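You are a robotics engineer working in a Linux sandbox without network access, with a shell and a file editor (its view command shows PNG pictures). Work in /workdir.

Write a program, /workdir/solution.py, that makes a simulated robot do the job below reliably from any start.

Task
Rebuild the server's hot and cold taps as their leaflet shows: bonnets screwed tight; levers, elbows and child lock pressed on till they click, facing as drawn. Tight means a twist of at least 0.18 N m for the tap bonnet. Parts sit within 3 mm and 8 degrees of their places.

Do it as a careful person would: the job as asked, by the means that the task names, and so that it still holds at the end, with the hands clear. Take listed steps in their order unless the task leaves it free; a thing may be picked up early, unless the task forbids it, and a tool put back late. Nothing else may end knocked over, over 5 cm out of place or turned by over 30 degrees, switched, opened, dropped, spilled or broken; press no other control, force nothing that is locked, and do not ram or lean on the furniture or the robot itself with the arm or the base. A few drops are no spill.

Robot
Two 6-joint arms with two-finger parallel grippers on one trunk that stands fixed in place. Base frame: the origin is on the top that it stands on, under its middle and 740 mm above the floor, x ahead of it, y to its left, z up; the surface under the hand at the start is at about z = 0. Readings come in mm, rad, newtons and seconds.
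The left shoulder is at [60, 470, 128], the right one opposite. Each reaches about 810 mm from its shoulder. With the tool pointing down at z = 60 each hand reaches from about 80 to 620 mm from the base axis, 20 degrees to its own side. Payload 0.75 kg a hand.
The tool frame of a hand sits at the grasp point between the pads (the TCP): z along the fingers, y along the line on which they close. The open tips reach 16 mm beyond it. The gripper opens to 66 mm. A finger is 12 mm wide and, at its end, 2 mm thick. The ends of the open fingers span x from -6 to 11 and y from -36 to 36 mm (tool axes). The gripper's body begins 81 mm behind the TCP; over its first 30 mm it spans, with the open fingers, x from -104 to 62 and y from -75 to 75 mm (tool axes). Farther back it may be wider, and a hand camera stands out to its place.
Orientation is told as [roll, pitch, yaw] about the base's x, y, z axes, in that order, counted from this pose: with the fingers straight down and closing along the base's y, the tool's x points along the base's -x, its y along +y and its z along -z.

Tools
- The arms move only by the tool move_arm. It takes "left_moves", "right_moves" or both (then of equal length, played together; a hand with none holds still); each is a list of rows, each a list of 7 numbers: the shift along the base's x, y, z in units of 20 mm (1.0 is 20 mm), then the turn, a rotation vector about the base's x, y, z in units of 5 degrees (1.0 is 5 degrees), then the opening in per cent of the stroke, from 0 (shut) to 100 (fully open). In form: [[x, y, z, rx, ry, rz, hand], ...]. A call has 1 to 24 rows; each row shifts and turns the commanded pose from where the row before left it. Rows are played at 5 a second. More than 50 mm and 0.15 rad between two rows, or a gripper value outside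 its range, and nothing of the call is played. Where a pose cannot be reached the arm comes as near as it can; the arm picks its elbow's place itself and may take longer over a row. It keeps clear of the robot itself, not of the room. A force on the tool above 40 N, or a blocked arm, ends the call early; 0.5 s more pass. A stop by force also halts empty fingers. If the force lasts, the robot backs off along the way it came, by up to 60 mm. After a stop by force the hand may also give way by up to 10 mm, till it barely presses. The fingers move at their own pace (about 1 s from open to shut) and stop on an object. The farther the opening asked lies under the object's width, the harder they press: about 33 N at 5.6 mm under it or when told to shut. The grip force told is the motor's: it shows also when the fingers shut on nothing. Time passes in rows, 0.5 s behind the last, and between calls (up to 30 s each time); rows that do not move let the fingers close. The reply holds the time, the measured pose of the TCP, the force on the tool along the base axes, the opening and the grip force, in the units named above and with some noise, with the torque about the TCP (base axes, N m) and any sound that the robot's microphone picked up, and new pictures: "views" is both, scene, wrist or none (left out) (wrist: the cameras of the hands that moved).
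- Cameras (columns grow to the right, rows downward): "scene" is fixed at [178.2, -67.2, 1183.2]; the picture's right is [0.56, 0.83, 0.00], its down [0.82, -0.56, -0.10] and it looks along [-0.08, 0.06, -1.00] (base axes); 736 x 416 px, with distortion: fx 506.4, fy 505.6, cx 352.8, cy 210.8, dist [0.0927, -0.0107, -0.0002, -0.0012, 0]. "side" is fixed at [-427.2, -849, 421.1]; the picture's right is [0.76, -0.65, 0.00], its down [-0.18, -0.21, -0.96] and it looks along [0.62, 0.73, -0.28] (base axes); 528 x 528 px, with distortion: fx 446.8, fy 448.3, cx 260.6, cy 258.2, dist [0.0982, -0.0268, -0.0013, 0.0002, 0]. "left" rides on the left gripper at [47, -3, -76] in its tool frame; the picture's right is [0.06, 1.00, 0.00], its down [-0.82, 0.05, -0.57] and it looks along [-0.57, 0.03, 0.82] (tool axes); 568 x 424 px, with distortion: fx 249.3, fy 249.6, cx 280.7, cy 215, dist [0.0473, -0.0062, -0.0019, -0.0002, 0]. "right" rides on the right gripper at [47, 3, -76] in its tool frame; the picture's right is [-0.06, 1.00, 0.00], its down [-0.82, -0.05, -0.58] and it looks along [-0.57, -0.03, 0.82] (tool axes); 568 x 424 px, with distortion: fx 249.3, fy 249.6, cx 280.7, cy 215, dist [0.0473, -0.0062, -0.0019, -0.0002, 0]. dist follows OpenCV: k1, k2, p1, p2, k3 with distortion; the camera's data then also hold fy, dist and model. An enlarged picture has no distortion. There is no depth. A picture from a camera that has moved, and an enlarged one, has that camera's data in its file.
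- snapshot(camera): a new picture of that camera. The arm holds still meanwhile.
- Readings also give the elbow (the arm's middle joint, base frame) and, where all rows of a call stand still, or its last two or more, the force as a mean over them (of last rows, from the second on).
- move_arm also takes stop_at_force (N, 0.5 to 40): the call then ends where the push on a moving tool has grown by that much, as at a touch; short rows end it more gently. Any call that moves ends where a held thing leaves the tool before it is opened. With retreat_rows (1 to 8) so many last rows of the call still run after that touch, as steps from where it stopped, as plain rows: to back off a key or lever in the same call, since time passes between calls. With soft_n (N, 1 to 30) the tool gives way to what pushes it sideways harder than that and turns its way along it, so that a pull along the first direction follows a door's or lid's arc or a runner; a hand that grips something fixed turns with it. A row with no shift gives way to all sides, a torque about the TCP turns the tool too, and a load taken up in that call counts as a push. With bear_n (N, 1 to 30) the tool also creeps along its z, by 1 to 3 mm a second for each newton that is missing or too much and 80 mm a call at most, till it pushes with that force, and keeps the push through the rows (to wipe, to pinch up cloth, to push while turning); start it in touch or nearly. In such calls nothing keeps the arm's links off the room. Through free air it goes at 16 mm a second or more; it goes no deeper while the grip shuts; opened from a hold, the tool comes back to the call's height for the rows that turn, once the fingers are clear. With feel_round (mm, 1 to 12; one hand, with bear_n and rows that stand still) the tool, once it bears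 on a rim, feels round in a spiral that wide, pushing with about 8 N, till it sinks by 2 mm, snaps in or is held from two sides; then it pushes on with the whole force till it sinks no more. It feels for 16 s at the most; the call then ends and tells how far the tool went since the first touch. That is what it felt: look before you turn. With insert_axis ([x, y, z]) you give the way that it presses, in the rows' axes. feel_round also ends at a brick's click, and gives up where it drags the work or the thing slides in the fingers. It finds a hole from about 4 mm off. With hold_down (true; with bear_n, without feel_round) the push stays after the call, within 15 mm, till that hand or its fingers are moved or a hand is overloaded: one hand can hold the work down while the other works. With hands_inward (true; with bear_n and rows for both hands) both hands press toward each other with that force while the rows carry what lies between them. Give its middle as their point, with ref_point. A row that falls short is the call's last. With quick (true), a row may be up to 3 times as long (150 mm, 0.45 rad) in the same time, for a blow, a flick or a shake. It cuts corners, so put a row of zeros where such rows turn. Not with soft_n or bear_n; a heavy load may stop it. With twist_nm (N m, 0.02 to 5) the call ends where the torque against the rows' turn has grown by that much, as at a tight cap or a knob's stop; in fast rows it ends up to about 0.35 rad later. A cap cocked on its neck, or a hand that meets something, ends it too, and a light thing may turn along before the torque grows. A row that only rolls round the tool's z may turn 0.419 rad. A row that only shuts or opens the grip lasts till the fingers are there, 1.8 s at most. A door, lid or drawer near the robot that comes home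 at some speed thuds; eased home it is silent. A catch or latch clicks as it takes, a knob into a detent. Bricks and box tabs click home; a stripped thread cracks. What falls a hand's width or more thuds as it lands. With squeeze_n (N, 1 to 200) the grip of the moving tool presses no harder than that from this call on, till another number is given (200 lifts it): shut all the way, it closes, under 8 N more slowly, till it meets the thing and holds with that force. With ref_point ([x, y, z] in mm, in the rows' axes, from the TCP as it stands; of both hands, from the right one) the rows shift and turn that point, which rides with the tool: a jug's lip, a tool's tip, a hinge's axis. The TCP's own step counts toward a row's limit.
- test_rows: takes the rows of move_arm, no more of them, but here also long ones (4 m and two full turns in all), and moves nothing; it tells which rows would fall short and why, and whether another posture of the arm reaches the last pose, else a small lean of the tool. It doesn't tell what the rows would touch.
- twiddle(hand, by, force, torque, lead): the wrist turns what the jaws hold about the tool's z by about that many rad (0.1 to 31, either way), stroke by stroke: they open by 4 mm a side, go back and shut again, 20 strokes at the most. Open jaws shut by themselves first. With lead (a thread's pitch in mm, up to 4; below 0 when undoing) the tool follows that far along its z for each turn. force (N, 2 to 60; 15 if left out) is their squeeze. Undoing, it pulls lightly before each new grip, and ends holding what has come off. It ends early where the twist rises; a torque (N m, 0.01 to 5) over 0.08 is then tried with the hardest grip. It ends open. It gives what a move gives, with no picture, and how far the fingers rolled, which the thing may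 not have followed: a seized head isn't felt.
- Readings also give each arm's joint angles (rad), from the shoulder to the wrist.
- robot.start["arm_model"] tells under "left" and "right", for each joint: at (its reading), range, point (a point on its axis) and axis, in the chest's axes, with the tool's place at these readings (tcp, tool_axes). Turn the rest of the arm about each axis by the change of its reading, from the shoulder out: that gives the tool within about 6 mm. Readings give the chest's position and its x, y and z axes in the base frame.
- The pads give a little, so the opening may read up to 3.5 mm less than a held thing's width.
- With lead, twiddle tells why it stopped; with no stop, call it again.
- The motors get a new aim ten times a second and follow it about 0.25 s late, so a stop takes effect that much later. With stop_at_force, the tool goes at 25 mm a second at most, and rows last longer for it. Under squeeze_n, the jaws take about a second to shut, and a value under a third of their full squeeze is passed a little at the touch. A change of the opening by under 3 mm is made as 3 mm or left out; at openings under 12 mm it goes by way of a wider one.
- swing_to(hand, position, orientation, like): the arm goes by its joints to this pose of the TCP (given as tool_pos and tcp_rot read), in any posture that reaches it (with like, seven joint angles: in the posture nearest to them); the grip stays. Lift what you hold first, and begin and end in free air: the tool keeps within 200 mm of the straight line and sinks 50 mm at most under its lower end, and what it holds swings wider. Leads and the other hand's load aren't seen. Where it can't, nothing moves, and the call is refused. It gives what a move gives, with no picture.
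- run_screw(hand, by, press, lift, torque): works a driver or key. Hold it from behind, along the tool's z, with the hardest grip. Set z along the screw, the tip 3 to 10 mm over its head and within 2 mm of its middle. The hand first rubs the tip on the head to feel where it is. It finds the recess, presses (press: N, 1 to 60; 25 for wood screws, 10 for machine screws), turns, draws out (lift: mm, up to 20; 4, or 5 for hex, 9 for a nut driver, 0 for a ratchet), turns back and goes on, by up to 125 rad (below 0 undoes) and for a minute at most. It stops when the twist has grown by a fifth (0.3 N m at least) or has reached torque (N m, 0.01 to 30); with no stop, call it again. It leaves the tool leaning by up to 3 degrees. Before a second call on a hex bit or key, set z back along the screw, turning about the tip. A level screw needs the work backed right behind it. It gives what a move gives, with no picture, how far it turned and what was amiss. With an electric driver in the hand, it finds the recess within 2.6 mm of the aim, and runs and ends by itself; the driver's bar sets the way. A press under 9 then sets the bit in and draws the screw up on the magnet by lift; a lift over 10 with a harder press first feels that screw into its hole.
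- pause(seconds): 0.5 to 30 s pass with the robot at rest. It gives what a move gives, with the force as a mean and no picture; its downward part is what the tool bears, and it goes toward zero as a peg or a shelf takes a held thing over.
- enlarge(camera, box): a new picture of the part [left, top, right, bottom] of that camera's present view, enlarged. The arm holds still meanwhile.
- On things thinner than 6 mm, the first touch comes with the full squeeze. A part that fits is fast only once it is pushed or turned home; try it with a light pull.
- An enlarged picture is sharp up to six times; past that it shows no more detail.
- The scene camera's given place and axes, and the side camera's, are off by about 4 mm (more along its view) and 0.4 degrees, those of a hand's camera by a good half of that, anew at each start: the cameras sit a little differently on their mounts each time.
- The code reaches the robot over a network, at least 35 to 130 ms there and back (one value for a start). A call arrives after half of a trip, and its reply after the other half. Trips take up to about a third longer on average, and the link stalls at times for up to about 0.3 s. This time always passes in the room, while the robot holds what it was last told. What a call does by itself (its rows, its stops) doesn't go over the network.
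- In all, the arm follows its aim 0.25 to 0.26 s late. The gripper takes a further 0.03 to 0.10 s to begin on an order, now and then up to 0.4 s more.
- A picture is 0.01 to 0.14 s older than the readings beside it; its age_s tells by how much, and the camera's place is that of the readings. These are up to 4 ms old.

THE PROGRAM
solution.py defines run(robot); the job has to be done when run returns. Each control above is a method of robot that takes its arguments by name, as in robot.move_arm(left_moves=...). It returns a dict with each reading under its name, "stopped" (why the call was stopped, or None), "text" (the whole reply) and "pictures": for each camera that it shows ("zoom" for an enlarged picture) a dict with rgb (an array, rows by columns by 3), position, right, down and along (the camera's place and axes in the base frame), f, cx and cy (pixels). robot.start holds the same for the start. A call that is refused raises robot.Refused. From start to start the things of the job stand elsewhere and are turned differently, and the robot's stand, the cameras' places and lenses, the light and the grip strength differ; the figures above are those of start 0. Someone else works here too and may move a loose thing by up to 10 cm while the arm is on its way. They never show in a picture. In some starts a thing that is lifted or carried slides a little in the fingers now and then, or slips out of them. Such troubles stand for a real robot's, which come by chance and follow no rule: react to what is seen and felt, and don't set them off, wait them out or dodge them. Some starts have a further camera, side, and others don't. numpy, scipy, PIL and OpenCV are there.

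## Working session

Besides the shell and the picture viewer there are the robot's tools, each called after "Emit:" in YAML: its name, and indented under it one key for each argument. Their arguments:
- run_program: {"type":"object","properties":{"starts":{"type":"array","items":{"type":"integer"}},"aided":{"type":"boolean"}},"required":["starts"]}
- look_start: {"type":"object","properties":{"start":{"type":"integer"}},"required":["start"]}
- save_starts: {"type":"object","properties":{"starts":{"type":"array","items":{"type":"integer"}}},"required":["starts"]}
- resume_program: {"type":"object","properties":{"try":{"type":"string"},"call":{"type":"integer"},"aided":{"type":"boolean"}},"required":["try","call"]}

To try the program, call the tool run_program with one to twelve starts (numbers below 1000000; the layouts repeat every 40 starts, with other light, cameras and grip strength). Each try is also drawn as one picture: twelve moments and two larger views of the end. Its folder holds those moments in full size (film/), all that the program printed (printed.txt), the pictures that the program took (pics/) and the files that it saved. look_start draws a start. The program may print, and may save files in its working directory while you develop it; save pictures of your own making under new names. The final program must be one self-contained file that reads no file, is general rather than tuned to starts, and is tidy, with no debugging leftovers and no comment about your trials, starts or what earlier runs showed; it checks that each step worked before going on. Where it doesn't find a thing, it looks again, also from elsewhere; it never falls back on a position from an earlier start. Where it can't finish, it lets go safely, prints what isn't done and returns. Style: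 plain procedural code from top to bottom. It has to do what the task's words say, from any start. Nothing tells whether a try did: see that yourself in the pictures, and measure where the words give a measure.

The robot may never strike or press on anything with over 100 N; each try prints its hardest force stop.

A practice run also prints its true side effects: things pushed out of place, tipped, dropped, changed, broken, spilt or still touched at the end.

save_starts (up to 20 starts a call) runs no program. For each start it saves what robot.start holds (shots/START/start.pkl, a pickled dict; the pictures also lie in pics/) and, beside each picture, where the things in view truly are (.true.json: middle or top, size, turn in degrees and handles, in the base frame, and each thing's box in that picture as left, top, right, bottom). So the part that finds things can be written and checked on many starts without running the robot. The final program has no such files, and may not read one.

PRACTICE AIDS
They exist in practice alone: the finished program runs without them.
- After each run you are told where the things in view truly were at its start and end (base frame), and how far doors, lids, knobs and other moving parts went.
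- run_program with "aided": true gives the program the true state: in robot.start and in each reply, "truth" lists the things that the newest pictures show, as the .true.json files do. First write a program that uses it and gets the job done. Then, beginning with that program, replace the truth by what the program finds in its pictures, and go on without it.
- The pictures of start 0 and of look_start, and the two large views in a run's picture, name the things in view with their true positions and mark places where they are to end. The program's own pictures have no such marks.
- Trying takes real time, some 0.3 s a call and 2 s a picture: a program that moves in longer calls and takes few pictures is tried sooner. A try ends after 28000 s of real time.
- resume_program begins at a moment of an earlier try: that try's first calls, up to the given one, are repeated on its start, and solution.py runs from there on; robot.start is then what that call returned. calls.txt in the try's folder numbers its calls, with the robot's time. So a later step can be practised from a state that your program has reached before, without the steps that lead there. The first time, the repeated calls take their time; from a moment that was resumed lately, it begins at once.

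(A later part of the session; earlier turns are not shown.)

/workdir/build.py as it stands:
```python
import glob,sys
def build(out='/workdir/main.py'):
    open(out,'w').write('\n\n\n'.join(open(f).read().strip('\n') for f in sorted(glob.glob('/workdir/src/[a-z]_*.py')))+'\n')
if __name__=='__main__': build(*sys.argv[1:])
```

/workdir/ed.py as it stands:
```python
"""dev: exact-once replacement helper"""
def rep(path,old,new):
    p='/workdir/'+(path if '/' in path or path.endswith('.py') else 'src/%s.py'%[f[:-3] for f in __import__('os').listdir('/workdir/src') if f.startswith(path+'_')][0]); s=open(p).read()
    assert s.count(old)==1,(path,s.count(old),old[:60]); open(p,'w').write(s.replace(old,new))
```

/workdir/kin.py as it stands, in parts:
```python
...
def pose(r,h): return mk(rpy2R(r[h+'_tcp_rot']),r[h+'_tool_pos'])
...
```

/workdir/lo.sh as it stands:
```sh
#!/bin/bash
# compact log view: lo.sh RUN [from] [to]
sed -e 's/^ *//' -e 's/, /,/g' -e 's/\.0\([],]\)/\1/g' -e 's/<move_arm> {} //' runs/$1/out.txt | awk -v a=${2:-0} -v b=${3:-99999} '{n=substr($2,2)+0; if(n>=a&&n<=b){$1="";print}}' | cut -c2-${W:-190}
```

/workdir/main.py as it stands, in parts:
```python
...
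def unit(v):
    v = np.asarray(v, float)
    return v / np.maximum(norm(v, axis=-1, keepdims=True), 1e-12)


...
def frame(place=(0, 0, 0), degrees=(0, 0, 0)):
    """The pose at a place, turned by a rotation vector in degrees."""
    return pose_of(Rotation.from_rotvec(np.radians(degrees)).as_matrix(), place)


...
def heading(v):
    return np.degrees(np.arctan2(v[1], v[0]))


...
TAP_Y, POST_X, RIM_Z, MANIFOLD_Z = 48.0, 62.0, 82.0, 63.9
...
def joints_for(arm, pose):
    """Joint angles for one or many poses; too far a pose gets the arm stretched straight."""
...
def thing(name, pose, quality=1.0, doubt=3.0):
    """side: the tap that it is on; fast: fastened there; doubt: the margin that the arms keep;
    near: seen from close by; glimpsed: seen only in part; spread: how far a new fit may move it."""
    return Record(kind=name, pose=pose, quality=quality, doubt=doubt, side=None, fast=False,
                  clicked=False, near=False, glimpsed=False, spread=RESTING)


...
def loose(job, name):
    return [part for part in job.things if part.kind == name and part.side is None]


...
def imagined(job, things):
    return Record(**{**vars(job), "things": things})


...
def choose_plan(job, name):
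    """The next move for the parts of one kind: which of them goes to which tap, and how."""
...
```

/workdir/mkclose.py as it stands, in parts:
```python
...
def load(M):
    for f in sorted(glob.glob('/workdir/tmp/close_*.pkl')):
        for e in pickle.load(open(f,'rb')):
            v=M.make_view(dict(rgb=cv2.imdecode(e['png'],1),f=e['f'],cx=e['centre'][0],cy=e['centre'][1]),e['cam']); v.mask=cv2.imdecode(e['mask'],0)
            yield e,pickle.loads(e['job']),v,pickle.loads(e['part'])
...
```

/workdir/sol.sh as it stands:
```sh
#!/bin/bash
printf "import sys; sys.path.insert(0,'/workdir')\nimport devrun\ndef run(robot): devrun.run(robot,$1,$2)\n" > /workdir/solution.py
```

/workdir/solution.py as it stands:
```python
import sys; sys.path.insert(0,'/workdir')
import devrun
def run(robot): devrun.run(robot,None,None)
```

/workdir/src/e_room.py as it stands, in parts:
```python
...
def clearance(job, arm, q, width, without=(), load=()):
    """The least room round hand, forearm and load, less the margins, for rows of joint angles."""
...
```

```bash
cd /workdir && cat > t117.py <<'EOF'
import pickle,main as M,numpy as np,sys,time
job,_=pickle.load(open('runs/073_start1103/at_152.pkl','rb'))
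stem=M.loose(job,'stem')[0]
for x,y in [(33,-79),(32.5,-72),(32.5,-66),(32.5,-30),(32.5,-15),(32.5,0),(32.5,70),(60,-92.5),(87.5,0),(87.5,-48),(24,-70),(-23,-48),(0,-23)]:
    st=M.thing('stem',job.unit@M.frame((x,y,4))); job2=M.imagined(job,[t for t in job.things if t is not stem]+[st]); t0=time.time()
    plan=M.choose_plan(job2,'stem')
    if not plan: print(x,y,'NONE'); continue
    p=st.pose@plan.way.grip; arm=plan.arm
    print(x,y,arm.hand,'%.2f'%plan.cost,np.round(plan.way.sort),'side',plan.target.side,'closing %.0f'%M.heading(p[:3,1]),'z',np.round(p[:3,2],2),'room %.1f'%M.clearance(job2,arm,M.joints_for(arm,p)[None],15,[st])[0],'%.1fs'%(time.time()-t0),flush=True)
EOF
./py t117.py; cat > tmp/e.py <<'EOF'
from ed import rep
rep('b','''def hold(point, width, turns=range(0, 360, 15), axis=(0, 0, 1), cost=0.0, aside=0.0, lean=181):
    """Frames in a part, with y along the line on which the fingers close, and its width there.
    lean: how far from the part's top the fingers may come."""
    frames = [frame(point, np.multiply(axis, turn)) @ frame((0, aside, 0)) for turn in turns]''',
'''def hold(point, width, turns=range(0, 360, 15), axis=(0, 0, 1), cost=0.0, off=(0, 0), lean=181):
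    """Frames in a part, with y along the line on which the fingers close, and its width there.
    off: their x and y from the point; lean: how far from the part's top the fingers may come."""
    frames = [frame(point, np.multiply(axis, turn)) @ frame((*off, 0)) for turn in turns]''')
rep('b','''                 [hold((0, 0, 32), 6), hold((0, 0, 45), 6, cost=0.5)], 56, 70, 60, 10, clear=RIM_Z,
                 lean=59),''','''                 [hold((0, 0, 32), 6), hold((0, 0, 45), 6, cost=0.5)]
                 + [hold((0, 0, 45), 6, cost=0.9, off=(x, 0), lean=30) for x in (-2.5, 2.5)],
                 56, 70, 60, 10, clear=RIM_Z, lean=59),''')
rep('b','''                 [hold((0, 0, 2.8), 5.3, aside=15.75), hold((0, 0, 4.2), 5.3, cost=3, aside=15.75)],''',
'''                 [hold((0, 0, 2.8), 5.3, off=(0, 15.75)),
                  hold((0, 0, 4.2), 5.3, cost=3, off=(0, 15.75))],''')
EOF
./py tmp/e.py && python build.py && echo ---- && ./py t117.py
```

```text
33 -79 left 2.68 [ 1. -8.  0.] side -1 closing 105 z [ 0.13  0.03 -0.99] room 0.0 1.1s
32.5 -72 right 9.93 [  1. -15.  10.] side None closing 93 z [ 0.26  0.17 -0.95] room -0.5 7.8s
32.5 -66 right 14.46 [  1. -15.  20.] side None closing 80 z [ 0.32  0.27 -0.91] room -0.9 6.2s
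32.5 -30 right 14.22 [  1. -15. -20.] side None closing 100 z [ 0.32 -0.27 -0.91] room -0.9 7.7s
32.5 -15 right 8.12 [1. 8. 0.] side -1 closing -90 z [ 0.13 -0.   -0.99] room -1.4 5.5s
32.5 0 right 2.75 [ 1. 15.  0.] side -1 closing -90 z [ 0.26 -0.   -0.97] room 1.9 1.1s
32.5 70 left 11.20 [ 1.  8. 20.] side None closing -93 z [ 0.12 -0.34 -0.93] room 0.2 7.6s
60 -92.5 right 2.32 [  0. -22.   0.] side -1 closing 180 z [ 0.    0.38 -0.92] room 2.0 0.9s
87.5 0 left 2.81 [1. 8. 0.] side -1 closing 90 z [-0.13  0.   -0.99] room -0.1 0.8s
87.5 -48 right 2.16 [1. 8. 0.] side -1 closing 90 z [-0.13  0.   -0.99] room 0.6 0.8s
24 -70 left 2.31 [1. 0. 0.] side -1 closing 75 z [ 0. -0. -1.] room 0.4 1.0s
-23 -48 right 3.25 [0. 8. 0.] side -1 closing -90 z [ 0.13 -0.   -0.99] room 0.6 1.2s
0 -23 right 1.47 [0. 8. 0.] side -1 closing 180 z [-0.   -0.13 -0.99] room 2.0 1.1s
----
33 -79 right 2.41 [2. 0. 0.] side -1 closing 105 z [ 0. -0. -1.] room 0.6 1.5s
32.5 -72 right 7.50 [ 2. -8.  0.] side -1 closing 90 z [ 0.13 -0.   -0.99] room -1.2 5.0s
32.5 -66 right 11.68 [  3.   0. -20.] side None closing -90 z [ 0.    0.34 -0.94] room -0.0 10.0s
32.5 -30 left 13.96 [ 3. -8. 10.] side None closing -89 z [-0.13 -0.17 -0.98] room -1.3 12.2s
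32.5 -15 left 2.82 [ 2. -8.  0.] side -1 closing 90 z [ 0.13 -0.   -0.99] room 0.2 1.4s
32.5 0 right 2.45 [3. 8. 0.] side -1 closing -90 z [ 0.13 -0.   -0.99] room 2.8 1.5s
32.5 70 left 9.02 [ 3. -8.  0.] side -1 closing -90 z [-0.13  0.   -0.99] room -1.5 7.5s
60 -92.5 right 2.13 [  2. -15.   0.] side -1 closing 180 z [ 0.    0.26 -0.97] room 2.6 1.1s
87.5 0 left 2.34 [3. 0. 0.] side -1 closing 90 z [ 0. -0. -1.] room 0.9 1.1s
87.5 -48 right 2.16 [1. 8. 0.] side -1 closing 90 z [-0.13  0.   -0.99] room 0.6 1.2s
24 -70 left 2.31 [1. 0. 0.] side -1 closing 75 z [ 0. -0. -1.] room 0.4 1.4s
-23 -48 right 2.81 [3. 8. 0.] side -1 closing -90 z [ 0.13 -0.   -0.99] room 2.6 1.6s
0 -23 right 1.47 [0. 8. 0.] side -1 closing 180 z [-0.   -0.13 -0.99] room 2.0 1.6s
```

```bash
cd /workdir && ./sol.sh "('073_start1103','stem',152)" "'spring'"
```

```text
(no output)
```

Emit:
resume_program:
  try: "runs/073_start1103"
  call: 152
  aided: true

```text
start 1103: the program ran to its end; ended at 309 s after 43 calls; force stops 0; side effects: none; picture: runs/074_start1103/film.png
truly, at the start (base frame, mm): valve cup middle [384.0, 266.0, 10.0], turned -131.0 degrees; valve stem middle [275.0, -39.0, 30.0], turned 97.0 degrees; valve spring middle [143.0, 157.0, 8.0], turned -159.0 degrees; sealing ring middle [303.0, 339.0, 21.0], turned -85.0 degrees; valve cup middle [144.0, -344.0, 10.0], turned 57.0 degrees; valve stem middle [157.0, 119.0, 26.0], turned -68.0 degrees; valve spring middle [142.0, -247.0, 8.0], turned 130.0 degrees; sealing ring middle [245.0, -263.0, 21.0], turned -74.0 degrees; tap bonnet middle [362.0, 432.0, 12.0], turned 143.0 degrees; red tap lever middle [90.0, 144.0, 13.0], turned -160.0 degrees; inlet elbow middle [278.0, 472.0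, 8.0], turned -164.0 degrees; tap bonnet middle [87.0, 8.0, 12.0], turned 102.0 degrees; blue tap lever middle [223.0, 236.0, 10.0], turned -146.0 degrees; inlet elbow middle [369.0, -329.0, 8.0], turned -11.0 degrees; child lock button middle [171.0, -27.0, 7.0], turned 31.0 degrees; tap parts block middle [232.0, -217.0, 10.0], turned -74.0 degrees
truly, at the end (base frame, mm): valve cup middle [242.0, 88.0, 60.0], turned -165.0 degrees; valve stem middle [242.0, -8.0, 82.0], turned -180.0 degrees; valve spring middle [143.0, 157.0, 8.0], turned -159.0 degrees; sealing ring middle [303.0, 339.0, 21.0], turned -85.0 degrees; valve cup middle [242.0, -8.0, 60.0], turned 70.0 degrees; valve stem middle [242.0, 89.0, 82.0], turned -48.0 degrees; valve spring middle [142.0, -247.0, 8.0], turned 130.0 degrees; sealing ring middle [245.0, -263.0, 21.0], turned -74.0 degrees; tap bonnet middle [362.0, 432.0, 12.0], turned 143.0 degrees; red tap lever middle [90.0, 144.0, 13.0], turned -160.0 degrees; inlet elbow middle [278.0, 472.0, 8.0], turned -164.0 degrees; tap bonnet middle [87.0, 8.0, 12.0], turned 102.0 degrees; blue tap lever middle [223.0, 236.0, 10.0], turned -146.0 degrees; inlet elbow middle [369.0, -329.0, 8.0], turned -11.0 degrees; child lock button middle [171.0, -27.0, 7.0], turned 31.0 degrees; tap parts block middle [307.0, 292.0, 10.0], turned -85.0 degrees
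None
```

```bash
cd /workdir && W=200 ./lo.sh 074_start1103
```

```text
#152 STEP stem cpu 0
#152 == stem[278,-37,30] q0.94n side -1 right cost 2.2 2.1 sort [1,-8,0] q [1.1,0.5,1.5,-0.1,1.1,0.9]
#155 look True q0.85 col1.00 d [-0,-0.2,0.4] pic1
#157 look True q0.87 col1.00 d [-0.5,0.4,0.4] pic2
#159 MOVE FAILED
#166 closer stem[278,-36,31] q0.94 -> ['stem[280,-37,30] q1.12n'] pic3
#166 == stem[280,-37,30] q1.12n side -1 left cost 2.7 2.7 sort [3,0,0] q [-1.2,0.8,0.9,0,1.4,1.7]
#169 look True q0.97 col1.00 d [0.7,-0.5,-0.3] pic4
#171 look True q0.85 col1.00 d [-0,0.1,-0.2] pic5
#174 grip w5.1 f9.4 miss [1.5,0.1]
#177 held q0.80 w5.1 d [-0.5,0.2,0.3] [0,-1,0] pic6
#180 held q0.87 w5.1 d [-0.2,0,0.4] [0,-1,0] pic7
#182 held q0.85 w5.1 d [0.1,0,-0.2] [0,0,0] pic8
#184 held q0.86 w5.1 d [0.1,-0,-0.2] [0,0,0] pic9
#186 lowered True us q0.77 [0.4,-0.3,-0.5] from [-0.4,-0.2,0.7] to [0.4,-1.1,0.2] dF [0,-3,1] w5.1 lean 2
#192 INSPECT stem -1 True q0.83 col1.00 [-0.1,-0.3,0.2] tilt0 turn0 us q0.83 [0.5,-0.4,-0.4] pic10 TRUE [242,-8] z[56,108] yaw-180 tilt0
#192 STEP spring cpu 9
#192 ASSEMBLED None
#195 END cpu 9
```

```bash
cd /workdir && for r in runs/073_start*; do echo "$(basename $r): pressed: $(grep -c 'PRESSED.*clicked True' $r/out.txt) notclicked: $(grep -c 'PRESSED.*clicked False' $r/out.txt) snaps: $(grep -ci 'snap' $r/out.txt) cracks: $(grep -ci 'crack' $r/out.txt) thud: $(grep -ci 'thud' $r/out.txt) | $(grep -B3 'SCREWED' $r/out.txt | grep twist | awk '{printf "%s %s %s %s%s%s; ", $5,$6,$7,$8,$9,$10}')"; done; grep -i 'snap' runs/073_start1100/out.txt | cut -c1-220; grep -B8 SCREWED runs/073_start1100/out.txt | cut -c1-160
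```

```text
073_start1097: pressed: 5 notclicked: 0 snaps: 5 cracks: 0 thud: 0 | lag 0.038 w35.0 [-0.13,0.24,0.51]; lag 0.042 w35.0 [-0.11,0.28,0.62]; lag 0.036 w35.0 [0.24,0.1,0.59]; lag 0.041 w34.9 [0.22,0.21,0.62]; 
073_start1098: pressed: 5 notclicked: 0 snaps: 5 cracks: 0 thud: 0 | lag 0.032 w35.4 [-0.18,-0.08,0.46]; lag 0.028 w35.1 [0.14,0.1,0.4]; lag 0.034 w35.1 [0.44,0.2,0.49]; lag 0.040 w35.1 [0.41,0.21,0.56]; 
073_start1099: pressed: 5 notclicked: 0 snaps: 5 cracks: 0 thud: 0 | lag 0.034 w35.1 [0.28,0.29,0.53]; lag 0.041 w35.1 [0.22,0.24,0.6]; lag 0.034 w34.8 [0.02,0.44,0.53]; lag 0.041 w34.8 [-0.12,0.27,0.62]; 
073_start1100: pressed: 5 notclicked: 0 snaps: 5 cracks: 0 thud: 0 | lag 0.040 w35.0 [0.25,0.07,0.67]; lag 0.046 w35.0 [0.21,0.05,0.67]; lag 0.032 w35.0 [0.29,-0.11,0.6]; lag 0.046 w34.8 [-0.38,-0.07,0.68]; 
073_start1101: pressed: 5 notclicked: 0 snaps: 5 cracks: 0 thud: 0 | lag 0.035 w35.0 [0.02,0.17,0.52]; lag 0.042 w35.0 [-0.41,0.41,0.63]; lag 0.038 w35.6 [0.17,0.01,0.57]; lag 0.043 w35.6 [0.16,0.06,0.64]; 
073_start1102: pressed: 5 notclicked: 0 snaps: 5 cracks: 0 thud: 0 | lag 0.036 w34.9 [0.38,-0.11,0.53]; lag 0.040 w34.9 [-0.21,-0.49,0.57]; lag 0.038 w35.6 [-0.26,-0.12,0.59]; lag 0.040 w35.6 [0.15,-0.04,0.6]; 
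073_start1103: pressed: 5 notclicked: 0 snaps: 5 cracks: 0 thud: 0 | lag 0.038 w35.1 [-0.2,0.19,0.61]; lag 0.044 w35.1 [-0.21,0.19,0.67]; lag 0.039 w35.5 [-0.24,-0.21,0.6]; lag 0.046 w35.5 [-0.29,-0.1,0.62]; 
073_start1104: pressed: 5 notclicked: 0 snaps: 5 cracks: 0 thud: 0 | lag 0.040 w35.3 [0.41,-0.36,0.58]; lag 0.050 w35.3 [-0.53,0.38,0.64]; lag 0.039 w35.1 [-0.15,-0.19,0.52]; lag 0.042 w35.1 [0.24,0.17,0.54]; 
073_start1105: pressed: 5 notclicked: 0 snaps: 5 cracks: 0 thud: 0 | lag 0.034 w35.5 [-0.07,0.25,0.57]; lag 0.042 w35.5 [-0.11,0.27,0.62]; lag 0.035 w35.5 [0.1,0.35,0.5]; lag 0.044 w35.5 [0.11,0.24,0.61]; 
073_start1106: pressed: 5 notclicked: 0 snaps: 5 cracks: 0 thud: 0 | lag 0.039 w35.4 [-0.24,-0.13,0.51]; lag 0.044 w35.4 [0.35,0.13,0.59]; lag 0.039 w35.0 [0.0,-0.34,0.56]; lag 0.050 w35.0 [0.27,0.42,0.65]; 
073_start1107: pressed: 5 notclicked: 0 snaps: 5 cracks: 0 thud: 0 | lag 0.036 w35.0 [-0.07,0.02,0.49]; lag 0.042 w34.9 [0.22,-0.14,0.56]; lag 0.039 w34.9 [0.03,0.17,0.57]; lag 0.038 w34.9 [0.21,0.0,0.6]; 
073_start1108: pressed: 5 notclicked: 0 snaps: 5 cracks: 0 thud: 0 | lag 0.036 w35.0 [-0.11,0.17,0.56]; lag 0.043 w35.0 [-0.18,0.0,0.59]; lag 0.034 w35.9 [0.12,-0.05,0.51]; lag 0.036 w35.9 [-0.24,0.05,0.5]; 
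1048.0 #684   <move_arm> {} heard: snap
1231.4 #779   <move_arm> {} heard: snap
1299.6 #822   <move_arm> {} heard: snap
1363.4 #865   <move_arm> {} heard: snap
1422.8 #904   <move_arm> {} heard: snap
 628.6 #448    twist 4..2 lag 0.023 w35.3 [0.19, 0.07, 0.36] [0.1, 0.9, -0.2]
 629.4 #449    twist 2..1 lag 0.016 w35.1 [0.27, 0.06, 0.27] [0.1, 1.0, -0.2]
 630.3 #450    twist 1..0 lag 0.033 w35.1 [-0.24, -0.07, 0.47] [0.1, 1.0, -0.1]
 631.0 #451    twist 0..-2 lag 0.035 w35.0 [0.19, 0.14, 0.54] [0.0, 1.0, -0.1]
 631.8 #452    twist -2..-3 lag 0.035 w35.0 [-0.26, -0.03, 0.56] [0.0, 1.1, -0.1]
 632.5 #453    twist -3..-5 lag 0.040 w35.0 [0.25, 0.07, 0.67] [0.1, 1.0, -0.1]
 633.3 #454    twist -5..-6 lag 0.046 w35.0 [0.21, 0.05, 0.67] [0.1, 0.8, -0.2]
 639.4 #460   INSPECT bonnet 1 True q0.72 col1.00 [-0.0, -0.1, -0.2] tilt0 turn0 us q0.82 [-0.1, -0.0, 1.2] pic73 TRUE [292, 88] z[71, 94] yaw133 tilt0
 639.4 #460   SCREWED True
--
 815.1 #563   down on bonnet right h11.2 roll140 True us q0.85 [0.0, 0.7, 0.3]
 833.8 #587    twist 30..25 lag 0.021 w35.5 [-0.13, 0.09, 0.37] [-0.1, -0.8, -0.2]
 834.5 #588    twist 25..23 lag 0.021 w35.3 [-0.2, 0.13, 0.39] [-0.1, -0.3, -0.2]
 836.0 #590    twist 22..17 lag 0.030 w35.0 [0.09, 0.07, 0.53] [0.1, 0.6, -0.2]
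 836.8 #591    twist 17..15 lag 0.031 w35.0 [-0.14, 0.26, 0.59] [0.1, 0.4, -0.2]
 837.5 #592    twist 15..14 lag 0.032 w35.0 [0.29, -0.11, 0.6] [0.2, 0.5, -0.2]
 838.3 #593    twist 14..12 lag 0.046 w34.8 [-0.38, -0.07, 0.68] [0.2, 0.6, -0.1]
 845.2 #599   INSPECT bonnet -1 True q0.84 col0.99 [-0.2, -0.3, -0.2] tilt0 turn0 us q0.84 [-0.1, 0.6, 0.9] pic86 TRUE [292, -8] z[71, 94] yaw64 tilt0
 845.2 #599   SCREWED True
```

```bash
cd /workdir && cat src/g_finding.py
```

```text
# ----------------------------------------------------------------------------------- finding

RESTING, PERCHED = (4, 4, 0.8, 0.6, 0.6, 4), (4, 4, 3, 8, 8, 8)
SURE = 0.66


def thing(name, pose, quality=1.0, doubt=3.0):
    """side: the tap that it is on; fast: fastened there; doubt: the margin that the arms keep;
    near: seen from close by; glimpsed: seen only in part; spread: how far a new fit may move it."""
    return Record(kind=name, pose=pose, quality=quality, doubt=doubt, side=None, fast=False,
                  clicked=False, near=False, glimpsed=False, spread=RESTING)


def place_of(part):
    return apply(part.pose, middle_of(SHAPES[part.kind]))


def loose(job, name):
    return [part for part in job.things if part.kind == name and part.side is None]


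def forget(job, gone):
    job.things = [part for part in job.things if not any(part is other for other in gone)]


def fitted_pieces(job):
    return [piece for part in job.things if part.side is not None
            for piece in placed(SHAPES[part.kind], part.pose)]


def block_pieces(job):
    return [piece for block in loose(job, "block") for piece in placed(SHAPES["block"], block.pose)]


def floor_at(job, point):
    """The height of the top, plate or block under a point."""
    slabs = placed(UNIT[1:2], job.unit) + [p for p in block_pieces(job) if p.form == "box"]
    return max([0.0] + [2 * slab.half[2] for slab in slabs
                        if distance_to(slab, np.r_[point[:2], slab.half[2]]) < 0])


def resting(name, rest):
    """A part's pose at rest on the origin, with its middle straight above that."""
    turn = pose_of(Rotation.from_euler("XYZ", rest, degrees=True).as_matrix(), 0)
    middle = apply(turn, middle_of(SHAPES[name]))
    return frame((-middle[0], -middle[1], -heights_of(SHAPES[name], turn)[0])) @ turn


def coloured(view, name):
    """Which pixels have a part's colour; grey takes on some of a picture's strong tint."""
    light, a, b = np.moveaxis(view.lab, 2, 0)
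    tint = max(np.median(np.hypot(a, b)[::8, ::8]) / 38, 1) if KINDS[name].grey else 1
    values = np.dstack([light, np.hypot(a, b) / tint, np.degrees(np.arctan2(b, a)) % 360])
    return np.any([((values >= limits[:, 0]) & (values <= limits[:, 1])).all(2)
                   for limits in KINDS[name].colour], 0)


def colour_share(view, name, pose, screens=()):
    """How much of a part has its colour, as far as it is in sight."""
    points = apply(pose, inner_points(SHAPES[name]))
    points = points[in_sight(view, points) & ~hidden_by(screens, points, view.pose[:3, 3])]
    x, y = np.round(pixels(view, points)).astype(int).T
    return float(coloured(view, name)[y, x].mean()) if len(points) else 0.0


def has_colour(view, part, screens):
    """Bright metal mirrors its surroundings, so less of it shows its own colour."""
    mirrors = part.kind == "spring" or (part.kind == "bonnet" and part.quality > 0.74)
    return colour_share(view, part.kind, part.pose, screens) >= (0.25 if mirrors else 0.45)


def shows_bore(view, lever):
    """Whether a lever that seems upright has the dark hole of its underside on top."""
    top = apply(lever.pose, np.vstack([np.zeros(3), 8 * level_ways(45)]) + [0, 0, 18.8])
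    x, y = np.clip(pixels(view, top), 0, np.array(view.size) - 1).astype(int).T
    return view.lab[y[0], x[0], 0] < 0.55 * np.median(view.lab[y, x, 0])


def mask_points(view, points, margin):
    """Ignores the convex hull of some points, widened by a margin in mm."""
    points = points[apply(inv(view.pose), points)[:, 2] > 40]
    if len(points):
        mask_out(view, points, margin * scale_at(view, points.mean(0)))


def with_own_mask(view):
    return Record(**{**vars(view), "mask": view.mask.copy()})


def colour_outside(view, name, pose):
    """The share of the pixels of a part's colour that lie outside its outline."""
    covered = with_own_mask(view)
    for piece in placed(SHAPES[name], pose):
        mask_points(covered, hull_points(piece), 1)
    right = coloured(view, name)
    return np.sum(right & (covered.mask == 0)) / (np.sum(right & (view.mask == 0)) + 1)


def mask_robot(job, view):
    """Ignores the robot's body and arms."""
    for piece in robot_body(job):
        mask_points(view, hull_points(piece), 10)
    for arm in job.arms:
        pose, elbow, wrist = arm_links(arm, arm.q)
        joints = [arm.shoulder, elbow, wrist, apply(pose, (0, 0, -100)), pose[:3, 3]]
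        links = list(zip(joints, joints[1:], (70, 50, 55, 60)))
        for a, b, radius in links[:1 if norm(view.pose[:3, 3] - pose[:3, 3]) < 100 else 4]:
            mask_points(view, np.linspace(a, b, 8), radius)


def mask_known(job, view):
    """Ignores the robot, the leaflet and what stands on the unit's plate."""
    mask_robot(job, view)
    pieces = solid(placed(UNIT[:1] + UNIT[2:], job.unit)) + fitted_pieces(job)
    for piece in pieces + [placed(SHAPES["leaflet"], b.pose)[0] for b in loose(job, "leaflet")]:
        mask_points(view, hull_points(piece), 1.5)


def without_rim(job, view, name):
    """A view that ignores the plate's rim, which looks like the end of a lying bonnet, or at
    least its corners, which look like a stem's collar."""
    view, plate = with_own_mask(view), placed(UNIT, job.unit)[1]
    corners = apply(plate.at, plate.half * [(1, 1, 1), (1, -1, 1), (-1, -1, 1), (-1, 1, 1)])
    for side in np.linspace(corners, np.roll(corners, 1, 0), 8, axis=1):
        if name == "bonnet":
            mask_points(view, np.vstack([side, side * [1, 1, 0]]), 2)
        elif name == "stem":
            mask_points(view, np.vstack([side[0], side[0] * [1, 1, 0]]), 11)
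    return view


def unit_pieces(job):
    return solid(placed(UNIT, job.unit)) + fitted_pieces(job)


def unit_shift(job, view, point, screens=()):
    """The small motion by which a picture shows the unit off its place, near some point."""
    found = fit(view, UNIT, job.unit, frame(point), (3, 3, 1.5, 0.4, 0.4, 0.4),
                screens=fitted_pieces(job) + list(screens))
    return found.pose @ inv(job.unit) if found.quality > 0.35 else np.eye(4)


def without_unit(job, view, point):
    """A view that ignores the unit's own edges, but not what is seen against it."""
    view, pose = with_own_mask(view), unit_shift(job, view, point) @ job.unit
    points, _ = outline(view, UNIT, pose, 0.5, fitted_pieces(job))
    for pixel in np.round(pixels(view, apply(pose, points))).astype(int).tolist():
        cv2.circle(view.mask, pixel, max(1, round(0.8 * scale_at(view, point))), 1, -1)
    return view


def within_reach(job, points):
    away = np.min([norm((points - arm.shoulder)[..., :2], axis=-1) for arm in job.arms], 0)
    return (away < 660) & (points[..., 0] > -140) & (np.abs(points[..., 1]) < 580)


def footprint(name):
    return norm(np.ptp(inner_points(SHAPES[name])[:, :2], axis=0))


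def likely_pixels(job, view, name):
    """Pixels over the top where there are edges of a part's colour, the likeliest first."""
    scale = scale_at(view, on_plane(view, np.array(view.size) / 2, 0))
    shrink = max(1, round(scale / 1.8))
    edges = np.maximum(edge_responses(view, shrink), 0).max(0)
    right, masked = (cv2.resize(x, edges.shape[::-1], interpolation=cv2.INTER_NEAREST)
                     for x in (coloured(view, name).astype(np.uint8), view.mask))
    size, near = footprint(name) * scale / shrink, np.ones((5, 5), np.uint8)
    signs = edges * cv2.dilate(right, near) * (cv2.dilate(masked, near) == 0)
    signs = cv2.GaussianBlur(signs, (0, 0), 0.3 * size)
    around = cv2.dilate(signs, np.ones((int(0.6 * size) * 2 + 1,) * 2, np.uint8))
    y, x = np.nonzero((signs >= around) & (signs > 0.012))
    peaks = shrink * np.c_[x, y][np.argsort(-signs[y, x])]
    return [peak for peak in peaks if within_reach(job, on_plane(view, peak, 10))][:10]


def coils_near(view, point):
    """The pixel and the heading of a lying spring, told by the stripes of its coils, or None."""
    x, y = np.meshgrid(*[np.arange(-24, 24, 0.5)] * 2)
    u = pixels(view, point + np.stack([x, y, 0 * x], -1)).astype(np.float32)
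    light = cv2.remap(view.rgb, u, None, cv2.INTER_LINEAR, None, cv2.BORDER_REPLICATE).mean(2)
    light -= cv2.GaussianBlur(light, (0, 0), 3)
    unrest = np.sqrt(cv2.GaussianBlur(light ** 2, (0, 0), 7)) + 8
    turns, stripes = np.radians(np.arange(0, 180, 4)), []
    for turn in turns:
        phase = (x * np.cos(turn) + y * np.sin(turn)) * 2 * np.pi / COIL_PITCH
        wave = np.dstack([light * np.cos(phase), light * np.sin(phase)])
        stripes.append(norm(cv2.GaussianBlur(wave, (0, 0), 7), axis=2) * (np.hypot(x, y) < 14))
    k, i, j = np.unravel_index(np.argmax(stripes), np.shape(stripes))
    least = 0.36 if scale_at(view, point) < 2.5 else 0.28
    return (u[i, j], np.degrees(turns[k])) if stripes[k][i, j] > least * unrest[i, j] else None


def on_glitter(view, pose, reach):
    """A lying spring's pose shifted onto its glitter; its outline would fit its shadow too."""
    middle = apply(pose, middle_of(SHAPES["spring"]))
    scale = scale_at(view, middle)
    size = int(1.2 * scale) + 1
    glitter = cv2.morphologyEx(view.lab[..., 0], cv2.MORPH_TOPHAT, np.ones((2 * size - 1,) * 2))
    glitter = cv2.dilate(np.minimum(glitter, 25) * (view.mask == 0), np.ones((size, size)))
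    shifts = np.indices(view.mask.shape)[::-1].reshape(2, -1).T - pixels(view, middle)
    beyond = np.maximum(norm(shifts, axis=1) - reach * scale, 0)
    best = np.argmax(cv2.GaussianBlur(glitter, (0, 0), 4 * scale).ravel() - beyond)
    return slid(view, pose, middle, shifts[best])


def share_in_sight(view, part):
    return in_sight(view, apply(part.pose, inner_points(SHAPES[part.kind]))).mean()


def by_the_unit(job, part):
    """Whether a part is so near taps or manifold that it is seen against them or behind them."""
    way_up = place_of(part) * [1, 1, 0] + np.outer([20, 45, 63], [0, 0, 1])
    return any(distance_to(piece, way_up).min() < footprint(part.kind) / 2 + 20
               for piece in solid(placed(UNIT, job.unit)) if piece.half[2] > 2)


def identify(job, view, name, pixel, rest, floor=None):
    """A part that rests in a certain way near some pixel, or None. One that is only glimpsed
    beside the unit counts as doubtful."""
    shape, at_rest, place = SHAPES[name], resting(name, rest), on_plane(view, pixel, 11)
    turns = (0,) if KINDS[name].round and rest[1] == 0 else range(0, 360, 12)
    reach, coiled = 6 + 0.45 * footprint(name), name == "spring" and rest == LYING
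    if coiled:
        coils = coils_near(view, place)
        if coils is None:
            return None
        pixel, turns, reach = coils[0], coils[1:], 1.5
    middle = apply(at_rest, middle_of(shape))[2]
    floor = floor or floor_at(job, on_plane(view, pixel, middle + 4))
    foot = on_plane(view, pixel, floor + middle)[:2]
    poses = [frame((*foot, floor), (0, 0, turn)) @ at_rest for turn in turns]
    poses = [on_glitter(view, poses[0], 6)] if coiled else poses
    grain = max(0.8, 1.2 / scale_at(view, place)) * (1 + (len(poses) > 1))
    screens = [p for p in block_pieces(job) if name != "ring" and distance_to(p, place) < 50]
    spread = (4, 4, 0.7, 1, 1, 2 if coiled else 7)
    found = locate(view, shape, poses, reach, grain, spread, screens)
    hopeful = len(poses) > 1 and colour_share(view, name, found.pose) > 0.4
    if hopeful and found.quality < SURE:
        other = locate(view, shape, poses, reach, 0.6 * grain, spread, screens, keep=8)
        found = other if other.quality > found.quality else found
    if hopeful and KINDS[name].round:
        centre = apply(found.pose, middle_of(shape))
        both_ways = [swing(centre, (0, 0, turn)) @ found.pose for turn in (0, 180)]
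        found = locate(view, shape, both_ways, 3, 0.5 * grain, spread, screens)
    part = thing(name, found.pose, found.quality + 0.15 * coiled)
    usual = rest in KINDS[name].rests[:KINDS[name].usual] or (name, rest) == ("bonnet", INVERTED)
    share = share_in_sight(view, part)
    if part.quality < 0.5 or not has_colour(view, part, screens):
        return None
    if usual and name == "blue lever" and name in job.dropped and shows_bore(view, part):
        return None
    if share < 0.6:
        if not (usual and share > 0.2 and part.quality > 0.6 and by_the_unit(job, part)):
            return None
        part.quality, part.glimpsed = 0.5 + 0.15 * share * part.quality, True
    part.quality *= 1 if usual else 0.87
    return part


def rests_sought(job, name):
    """A kind that was dropped may lie in any way."""
    return KINDS[name].rests[:None if name in job.dropped else KINDS[name].usual]


def identify_ring(job, view, pixel):
    """A ring lies on a block's pedestal, or else lower. Notes that block."""
    ring = identify(job, view, "ring", pixel, UPRIGHT, PEDESTAL[2])
    if ring:
        centre = ring.pose[:3, 3]
        poses = [frame(centre, (0, 0, turn)) @ frame(-PEDESTAL) for turn in range(0, 360, 5)]
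        found = locate(view, SHAPES["block"], poses, 3, 2.0, (3, 3, 0.5, 0.3, 0.3, 3),
                       placed(SHAPES["ring"], ring.pose))
        if found.quality > 0.36 and found.count > 120:
            note(job, thing("block", found.pose, found.quality * min(found.count / 250, 1), 0.5))
        if any(norm(apply(block.pose, PEDESTAL) - centre) < 12 for block in loose(job, "block")):
            return ring
    lower = [identify(job, view, "ring", pixel, rest) for rest in rests_sought(job, "ring")]
    ring = max(filter(None, [ring] + lower), key=lambda ring: ring.quality, default=None)
    if ring:
        ring.quality *= 0.8
    return ring


def note(job, part):
    """Adds a find, unless something that fits better is known to lie there."""
    def same_place(other):
        gap = norm((place_of(other) - place_of(part))[:2])
        if other.kind == part.kind:
            return gap < (0.7 * footprint(part.kind) if part.kind in KINDS else 60)
        return gap < 10 and other.kind in KINDS and part.kind in KINDS

    rivals = [other for other in job.things if other.side is None and same_place(other)]
    if all(part.quality > other.quality for other in rivals):
        forget(job, rivals)
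        job.things.append(part)


def refuted(job, part):
    return any(norm(place_of(part) - place) < 12 for place in job.found_empty)


def wanted(job, name):
    """The taps that still lack a part of some kind."""
    served = [part.side for part in job.things if part.kind == name]
    return [side for side in KINDS[name].sides if side not in served]


def scan(job, view, sought=()):
    """Notes the loose parts in a picture, and of the kinds sought even glimpses."""
    mask_known(job, view)
    finds = [identify_ring(job, view, pixel) for pixel in likely_pixels(job, view, "ring")]
    for name in KINDS:
        if name != "ring" and wanted(job, name):
            seen = without_rim(job, view, name)
            finds += [identify(job, seen, name, pixel, rest)
                      for pixel in likely_pixels(job, seen, name)
                      for rest in rests_sought(job, name)]
    for part in sorted(filter(None, finds), key=lambda part: -part.quality):
        if part.glimpsed:
            if part.kind in sought and not refuted(job, part) and share_in_sight(view, part) > 0.2:
                note(job, part)
        elif share_in_sight(view, part) > 0.5:
            part.quality = 0.5 if refuted(job, part) else part.quality
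            part.near = norm(place_of(part) - view.pose[:3, 3]) < 280
            part.quality += 0.2 * part.near
            note(job, part)
            for piece in placed(SHAPES[part.kind], part.pose):
                mask_points(view, hull_points(piece), 2)
```

```bash
cd /workdir && cat src/i_searching.py; sed -n 135,175p main.py
```

```text
# --------------------------------------------------------------------------------- searching


def scene_view(job, window=None):
    """The scene camera's picture, or a part of it, with that camera's place corrected."""
    if window is None:
        picture = job.robot.snapshot(camera="scene")["pictures"]["scene"]
    else:
        picture = job.robot.enlarge(camera="scene", box=window)["pictures"]["zoom"]
    return make_view(picture, job.scene_shift @ camera_pose(picture))


def find_unit(job, view):
    poses = [frame((x, y, 0), (0, 0, turn))
             for x in (120, 260, 400) for y in (-130, 0, 130) for turn in range(-16, 17, 8)]
    found = locate(view, UNIT, poses, 90, 3, (15, 15, 0.1, 0.01, 0.01, 5), keep=4)
    if found.quality > 0.55 and found.count > 200:
        job.unit = found.pose


def find_leaflet(job, view):
    poses = [frame((x, y, 0), (0, 0, turn))
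             for x in (400, 520) for y in (-150, 0, 150) for turn in range(-15, 16, 3)]
    found = locate(view, SHAPES["leaflet"], poses, 90, 6, (15, 15, 0.1, 0.01, 0.01, 5), keep=5)
    if found.quality > 0.65 and found.count > 50:
        forget(job, loose(job, "leaflet"))
        job.things.append(thing("leaflet", found.pose, doubt=10))


def find_fixtures(job):
    """Finds the tap unit and the leaflet roughly: from above, or else with the hands' cameras."""
    for arm in [None] + job.arms:
        if arm:
            take_turn(job, arm)
            travel(job, arm, drawn_in(-0.8 * arm.side))
        view = hand_view(job, arm) if arm else scene_view(job)
        if job.unit is None:
            find_unit(job, view)
        if not loose(job, "leaflet"):
            find_leaflet(job, view)
        if job.unit is not None and loose(job, "leaflet"):
            break
    return job.unit is not None


def align_scene(job):
    """Corrects the scene camera's place by the tap unit, which the arms have measured."""
    view = scene_view(job)
    found = locate(view, UNIT, [job.unit], 25, 2, (15, 15, 5, 0.5, 0.5, 2))
    if found.quality > 0.55:
        job.scene_shift = job.unit @ inv(found.pose)
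        view.pose = job.scene_shift @ view.pose
        find_leaflet(job, view)
    return view


def go_look(job, arm, point, distance, anew=False):
    """Brings the open hand's camera to where it has a free sight of a point and round it; anew:
    from another side."""
    take_turn(job, arm)
    poses = np.array([pointing(arm, point, lean, roll, (12, 0, distance))
                      for lean in range(-30, 46, 15) for roll in range(-150, 151, 30)])
    q = joints_for(arm, poses)
    turn = np.abs(q[:, 5] - arm.q[5])
    costs = posture_costs(job, arm, poses, poses, STROKE) + 0.3 * turn + 6 * anew * (turn < 1.3)
    if point[2] < MANIFOLD_Z:
        costs = with_sight(job, costs, poses @ arm.mount, point, 16)
    return costs.min() < np.inf and travel(job, arm, q[costs.argmin()], STROKE)


def confirm(job, view, part):
    """Notes a find anew if a close picture shows it plainly, though against the unit."""
    view, screens = without_unit(job, view, place_of(part)), unit_pieces(job)
    found = locate(view, SHAPES[part.kind], [part.pose], 7, 0.6, RESTING, screens)
    least = np.clip(1.4 - part.quality, 0.55, 0.72)
    part = thing(part.kind, found.pose, max(found.quality, 0.72))
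    if found.quality > least and found.count > 50 and has_colour(view, part, screens):
        part.near = True
        note(job, part)


def search_plate(job):
    """Looks from above for a stem that stands on the plate, against the unit or behind it."""
    plate, screens = placed(UNIT, job.unit)[1], unit_pieces(job)
    u = np.clip(pixels(job.scene, hull_points(plate)), 12, np.array(job.scene.size) - 12)
    view = scene_view(job, [int(x) for x in np.r_[u.min(0) - 12, u.max(0) + 12]])
    view = without_unit(job, view, plate.at[:3, 3])
    mask_robot(job, view)
    for other in job.things:
        if other.kind in KINDS and other.quality > SURE:
            mask_points(view, apply(other.pose, inner_points(SHAPES[other.kind])), 3)
    spots = apply(plate.at, [(x, y, 2) for x in range(-63, 64, 9) for y in range(-108, 109, 9)])

    def room_at(spot):
        return min(distance_to(piece, spot + [(0, 0, 15), (0, 0, 48)]).min() for piece in screens)

    poses = [frame(spot) for spot in spots if room_at(spot) > 4]
    found = locate(view, SHAPES["stem"], poses, 4.5, 0.8, RESTING, screens, keep=10)
    part = thing("stem", found.pose, found.quality)
    plain = found.quality > 0.6 and found.count > 40 and has_colour(view, part, screens)
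    if plain and room_at(found.pose[:3, 3]) > 2.5:
        part.quality = 0.5 if refuted(job, part) else part.quality
        note(job, part)


def look_closer(job, part, arm=None):
    """Replaces a find by what a close picture shows there."""
    place = place_of(part)
    arm = arm or nearest_arm(job, place)

    def seen():
        return any(norm(place_of(other) - place) < 20 for other in loose(job, part.kind))

    arrived = go_look(job, arm, place, 100)
    forget(job, [part])
    if arrived:
        view = hand_view(job, arm, round_about(place, 65))
        scan(job, with_own_mask(view))
        if not seen() and by_the_unit(job, part):
            confirm(job, view, part)
    if not seen():
        job.found_empty.append(place)


def table_spots(job):
    """Points on the top where a part may lie."""
    spots = np.array([(x, y, 10.0) for x in range(-120, 630, 30) for y in range(-540, 541, 30)])
    free = within_reach(job, spots)
    for piece in robot_body(job) + placed(UNIT[:1], job.unit):
        free &= distance_to(piece, spots) > 4
    for leaflet in loose(job, "leaflet"):
        x, y, _ = apply(inv(leaflet.pose), spots).T
        free &= (x < 0) | (np.abs(y) > 215)
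    return spots[free]


def unseen_in(view, spots):
    seen = [in_sight(view, spots + offset) for offset in round_about(np.zeros(3), 12)]
    return spots[~np.all(seen, 0)]


def missing(job, names):
    return [name for name in names
            if sum(part.quality > SURE for part in loose(job, name)) < len(wanted(job, name))]


def clear_doubts(job, names):
    """Has a close look at doubtful finds, the likeliest first, while such parts are missing."""
    for name in names:
        for part in sorted(loose(job, name), key=lambda part: -part.quality):
            noted = any(part is other for other in job.things)
            if noted and part.quality <= SURE and missing(job, [name]):
                look_closer(job, part)


def search(job, names, everywhere):
    """Looks for parts of some kinds: from above, then with the hands, either where that view is
    blocked or everywhere."""
    for arm in job.arms:
        park(job, arm)
    spots = unseen = table_spots(job)
    size, u = np.array(job.scene.size), pixels(job.scene, spots)
    for corner in np.ndindex(4, 4):
        low = np.array(corner) / 3 * 0.7 * size
        if ((u > low) & (u < low + 0.3 * size)).all(1).sum() > 3:
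            view = scene_view(job, [int(x) for x in np.r_[low, low + 0.3 * size]])
            scan(job, view, names)
            unseen = unseen_in(view, unseen)
    if "stem" in missing(job, names):
        search_plate(job)
    clear_doubts(job, names)
    unseen = spots if everywhere else unseen
    while len(unseen) and missing(job, names):
        crowd = (norm(unseen[:, None] - unseen, axis=2) < 80).sum(1)
        spot = unseen[np.argmax(crowd * np.exp(-norm(unseen - job.unit[:3, 3], axis=1) / 120))]
        arm = nearest_arm(job, spot)
        if go_look(job, arm, spot, 150):
            view = hand_view(job, arm, round_about(spot, 100))
            scan(job, view, names)
            unseen = unseen_in(view, unseen)
            clear_doubts(job, names)
        unseen = unseen[norm(unseen - spot, axis=1) > 50]
    job.dropped.update(missing(job, names))
    for name in KINDS:
        surplus = sorted(loose(job, name), key=lambda part: -part.quality)[len(wanted(job, name)):]
        forget(job, [part for part in surplus if part.quality < 0.75])
    balls = []
    for piece in solid(shape):
        wide = piece.half[0] if piece.form == "turned" else norm(piece.half[:2])
        count = int(piece.half[2] / wide) + 1
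        step = piece.half[2] / count
        for z in step * np.arange(1 - count, count, 2):
            balls.append([*apply(piece.at, piece.middle + [0, 0, z]), np.hypot(wide, step), margin])
    return balls


def round_about(point, radius):
    return point + radius * np.vstack([np.eye(3), -np.eye(3)])


def encloses(piece, points, skin=0.15):
    p = apply(inv(piece.at), points)
    if piece.form == "box":
        return distance_to(piece, points) < -skin
    z, r = p[..., 2], np.hypot(p[..., 0], p[..., 1])
    wall = np.minimum(np.interp(z - skin, *piece.profile.T), np.interp(z + skin, *piece.profile.T))
    inside = (np.abs(z - piece.middle[2]) < piece.half[2] - skin) & (r < wall - skin)
    return inside & (r > np.interp(z, *piece.bore.T) + skin) if len(piece.bore) else inside


def distance_to(piece, points):
    """Signed distance to a box, or to the cylinder round a turned body."""
    p = np.abs(apply(inv(piece.at), points) - piece.middle)
    if piece.form == "box":
        d = p - (piece.half - piece.rounding)
        return norm(np.maximum(d, 0), axis=-1) + np.minimum(d.max(-1), 0) - piece.rounding
    side, end = np.hypot(p[..., 0], p[..., 1]) - piece.half[0], p[..., 2] - piece.half[2]
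    outside = np.hypot(np.maximum(side, 0), np.maximum(end, 0))
    return outside + np.minimum(np.maximum(side, end), 0)


def along_line(a, b, step):
    count = max(1, int(norm(b - a) / step))
    share = (np.arange(count) + 0.5)[:, None] / count
    return a + (b - a) * share, np.tile(unit(b - a), (count, 1))
```

```bash
cd /workdir && python - <<'EOF'
import re
p='src/i_searching.py'; s=open(p).read(); s=s.replace("searching\n\n\ndef scene_view","searching\n\ndef scene_view"); open(p,'w').write(s)
EOF
python build.py && awk 'length>100 {print FILENAME": "FNR": "length}' main.py; grep -n -A2 -B2 '^# -----' main.py | head -80; grep -n 'open(\|pickle\|import \|truth\|print(' main.py; cp main.py good_075.py; cp main.py solution.py
```

```text
17-
18-
19:# ---------------------------------------------------------------------------------- geometry
20-
21-def unit(v):
--
72-
73-
74:# ------------------------------------------------------------------------------------ shapes
75-# A shape is a list of pieces: turned bodies, boxes and drawn lines.
76-
--
222-
223-
224:# -------------------------------------------------------------------------------- the things
225-# The tap unit's frame lies on the top between the taps, with x toward the manifold and y toward
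226-# the hot tap. A part's frame lies in the middle of its underside, turned as when it is fitted.
--
402-
403-
404:# ---------------------------------------------------------------------------------- pictures
405-
406-def camera_pose(picture):
--
604-
605-
606:# -------------------------------------------------------------------------------------- arms
607-# Joint angles q are the true ones, counted alike for both arms; a reading is q - offsets.
608-
--
821-
822-
823:# ---------------------------------------------------------------------------- keeping clear
824-
825-OVER_TAPS = 150.0
--
962-
963-
964:# ------------------------------------------------------------------------------- calibration
965-
966-def measure_mount(arm, view):
--
1053-
1054-
1055:# ----------------------------------------------------------------------------------- finding
1056-
1057-RESTING, PERCHED = (4, 4, 0.8, 0.6, 0.6, 4), (4, 4, 3, 8, 8, 8)
--
1384-
1385-
1386:# ---------------------------------------------------------------------------------- planning
1387-
1388-ROOM_FOR_FINGERS = 9.0
--
1640-
1641-
1642:# --------------------------------------------------------------------------------- searching
1643-
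1644-def scene_view(job, window=None):
--
1827-
1828-
1829:# ---------------------------------------------------------------------------------- handling
1830-
1831-def miss(arm, goal):
--
2133-
2134-
2135:# --------------------------------------------------------------------------------- fastening
2136-
2137-STIFFNESS = np.array([43, 265, 227, 10, 37, 10.4])
--
2416-
2417-
2418:# ----------------------------------------------------------------------------------- the job
2419-
2420-def note_on_tap(job, arm, part, side):
6:from collections import Counter
7:from itertools import product
8:from types import SimpleNamespace as Record
10:import cv2
11:import numpy as np
12:from scipy.optimize import least_squares
13:from scipy.spatial.transform import Rotation
1211:def footprint(name):
1222:    size, near = footprint(name) * scale / shrink, np.ones((5, 5), np.uint8)
1268:    return any(distance_to(piece, way_up).min() < footprint(part.kind) / 2 + 20
1277:    reach, coiled = 6 + 0.45 * footprint(name), name == "spring" and rest == LYING
1344:            return gap < (0.7 * footprint(part.kind) if part.kind in KINDS else 60)
1530:                   for piece, _ in obstacles(job, [part])], 0) - footprint(part.kind) / 2
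1862:    view = hand_view(job, arm, round_about(middle, footprint(part.kind) / 2 + 15 + reach))
2550:        print(hindrance, "Not done:", ", ".join(kinds_to_do(job)))
2552:        print("Both taps are rebuilt.")
2556:        print(f"The arms could not be parked: {trouble}")
```

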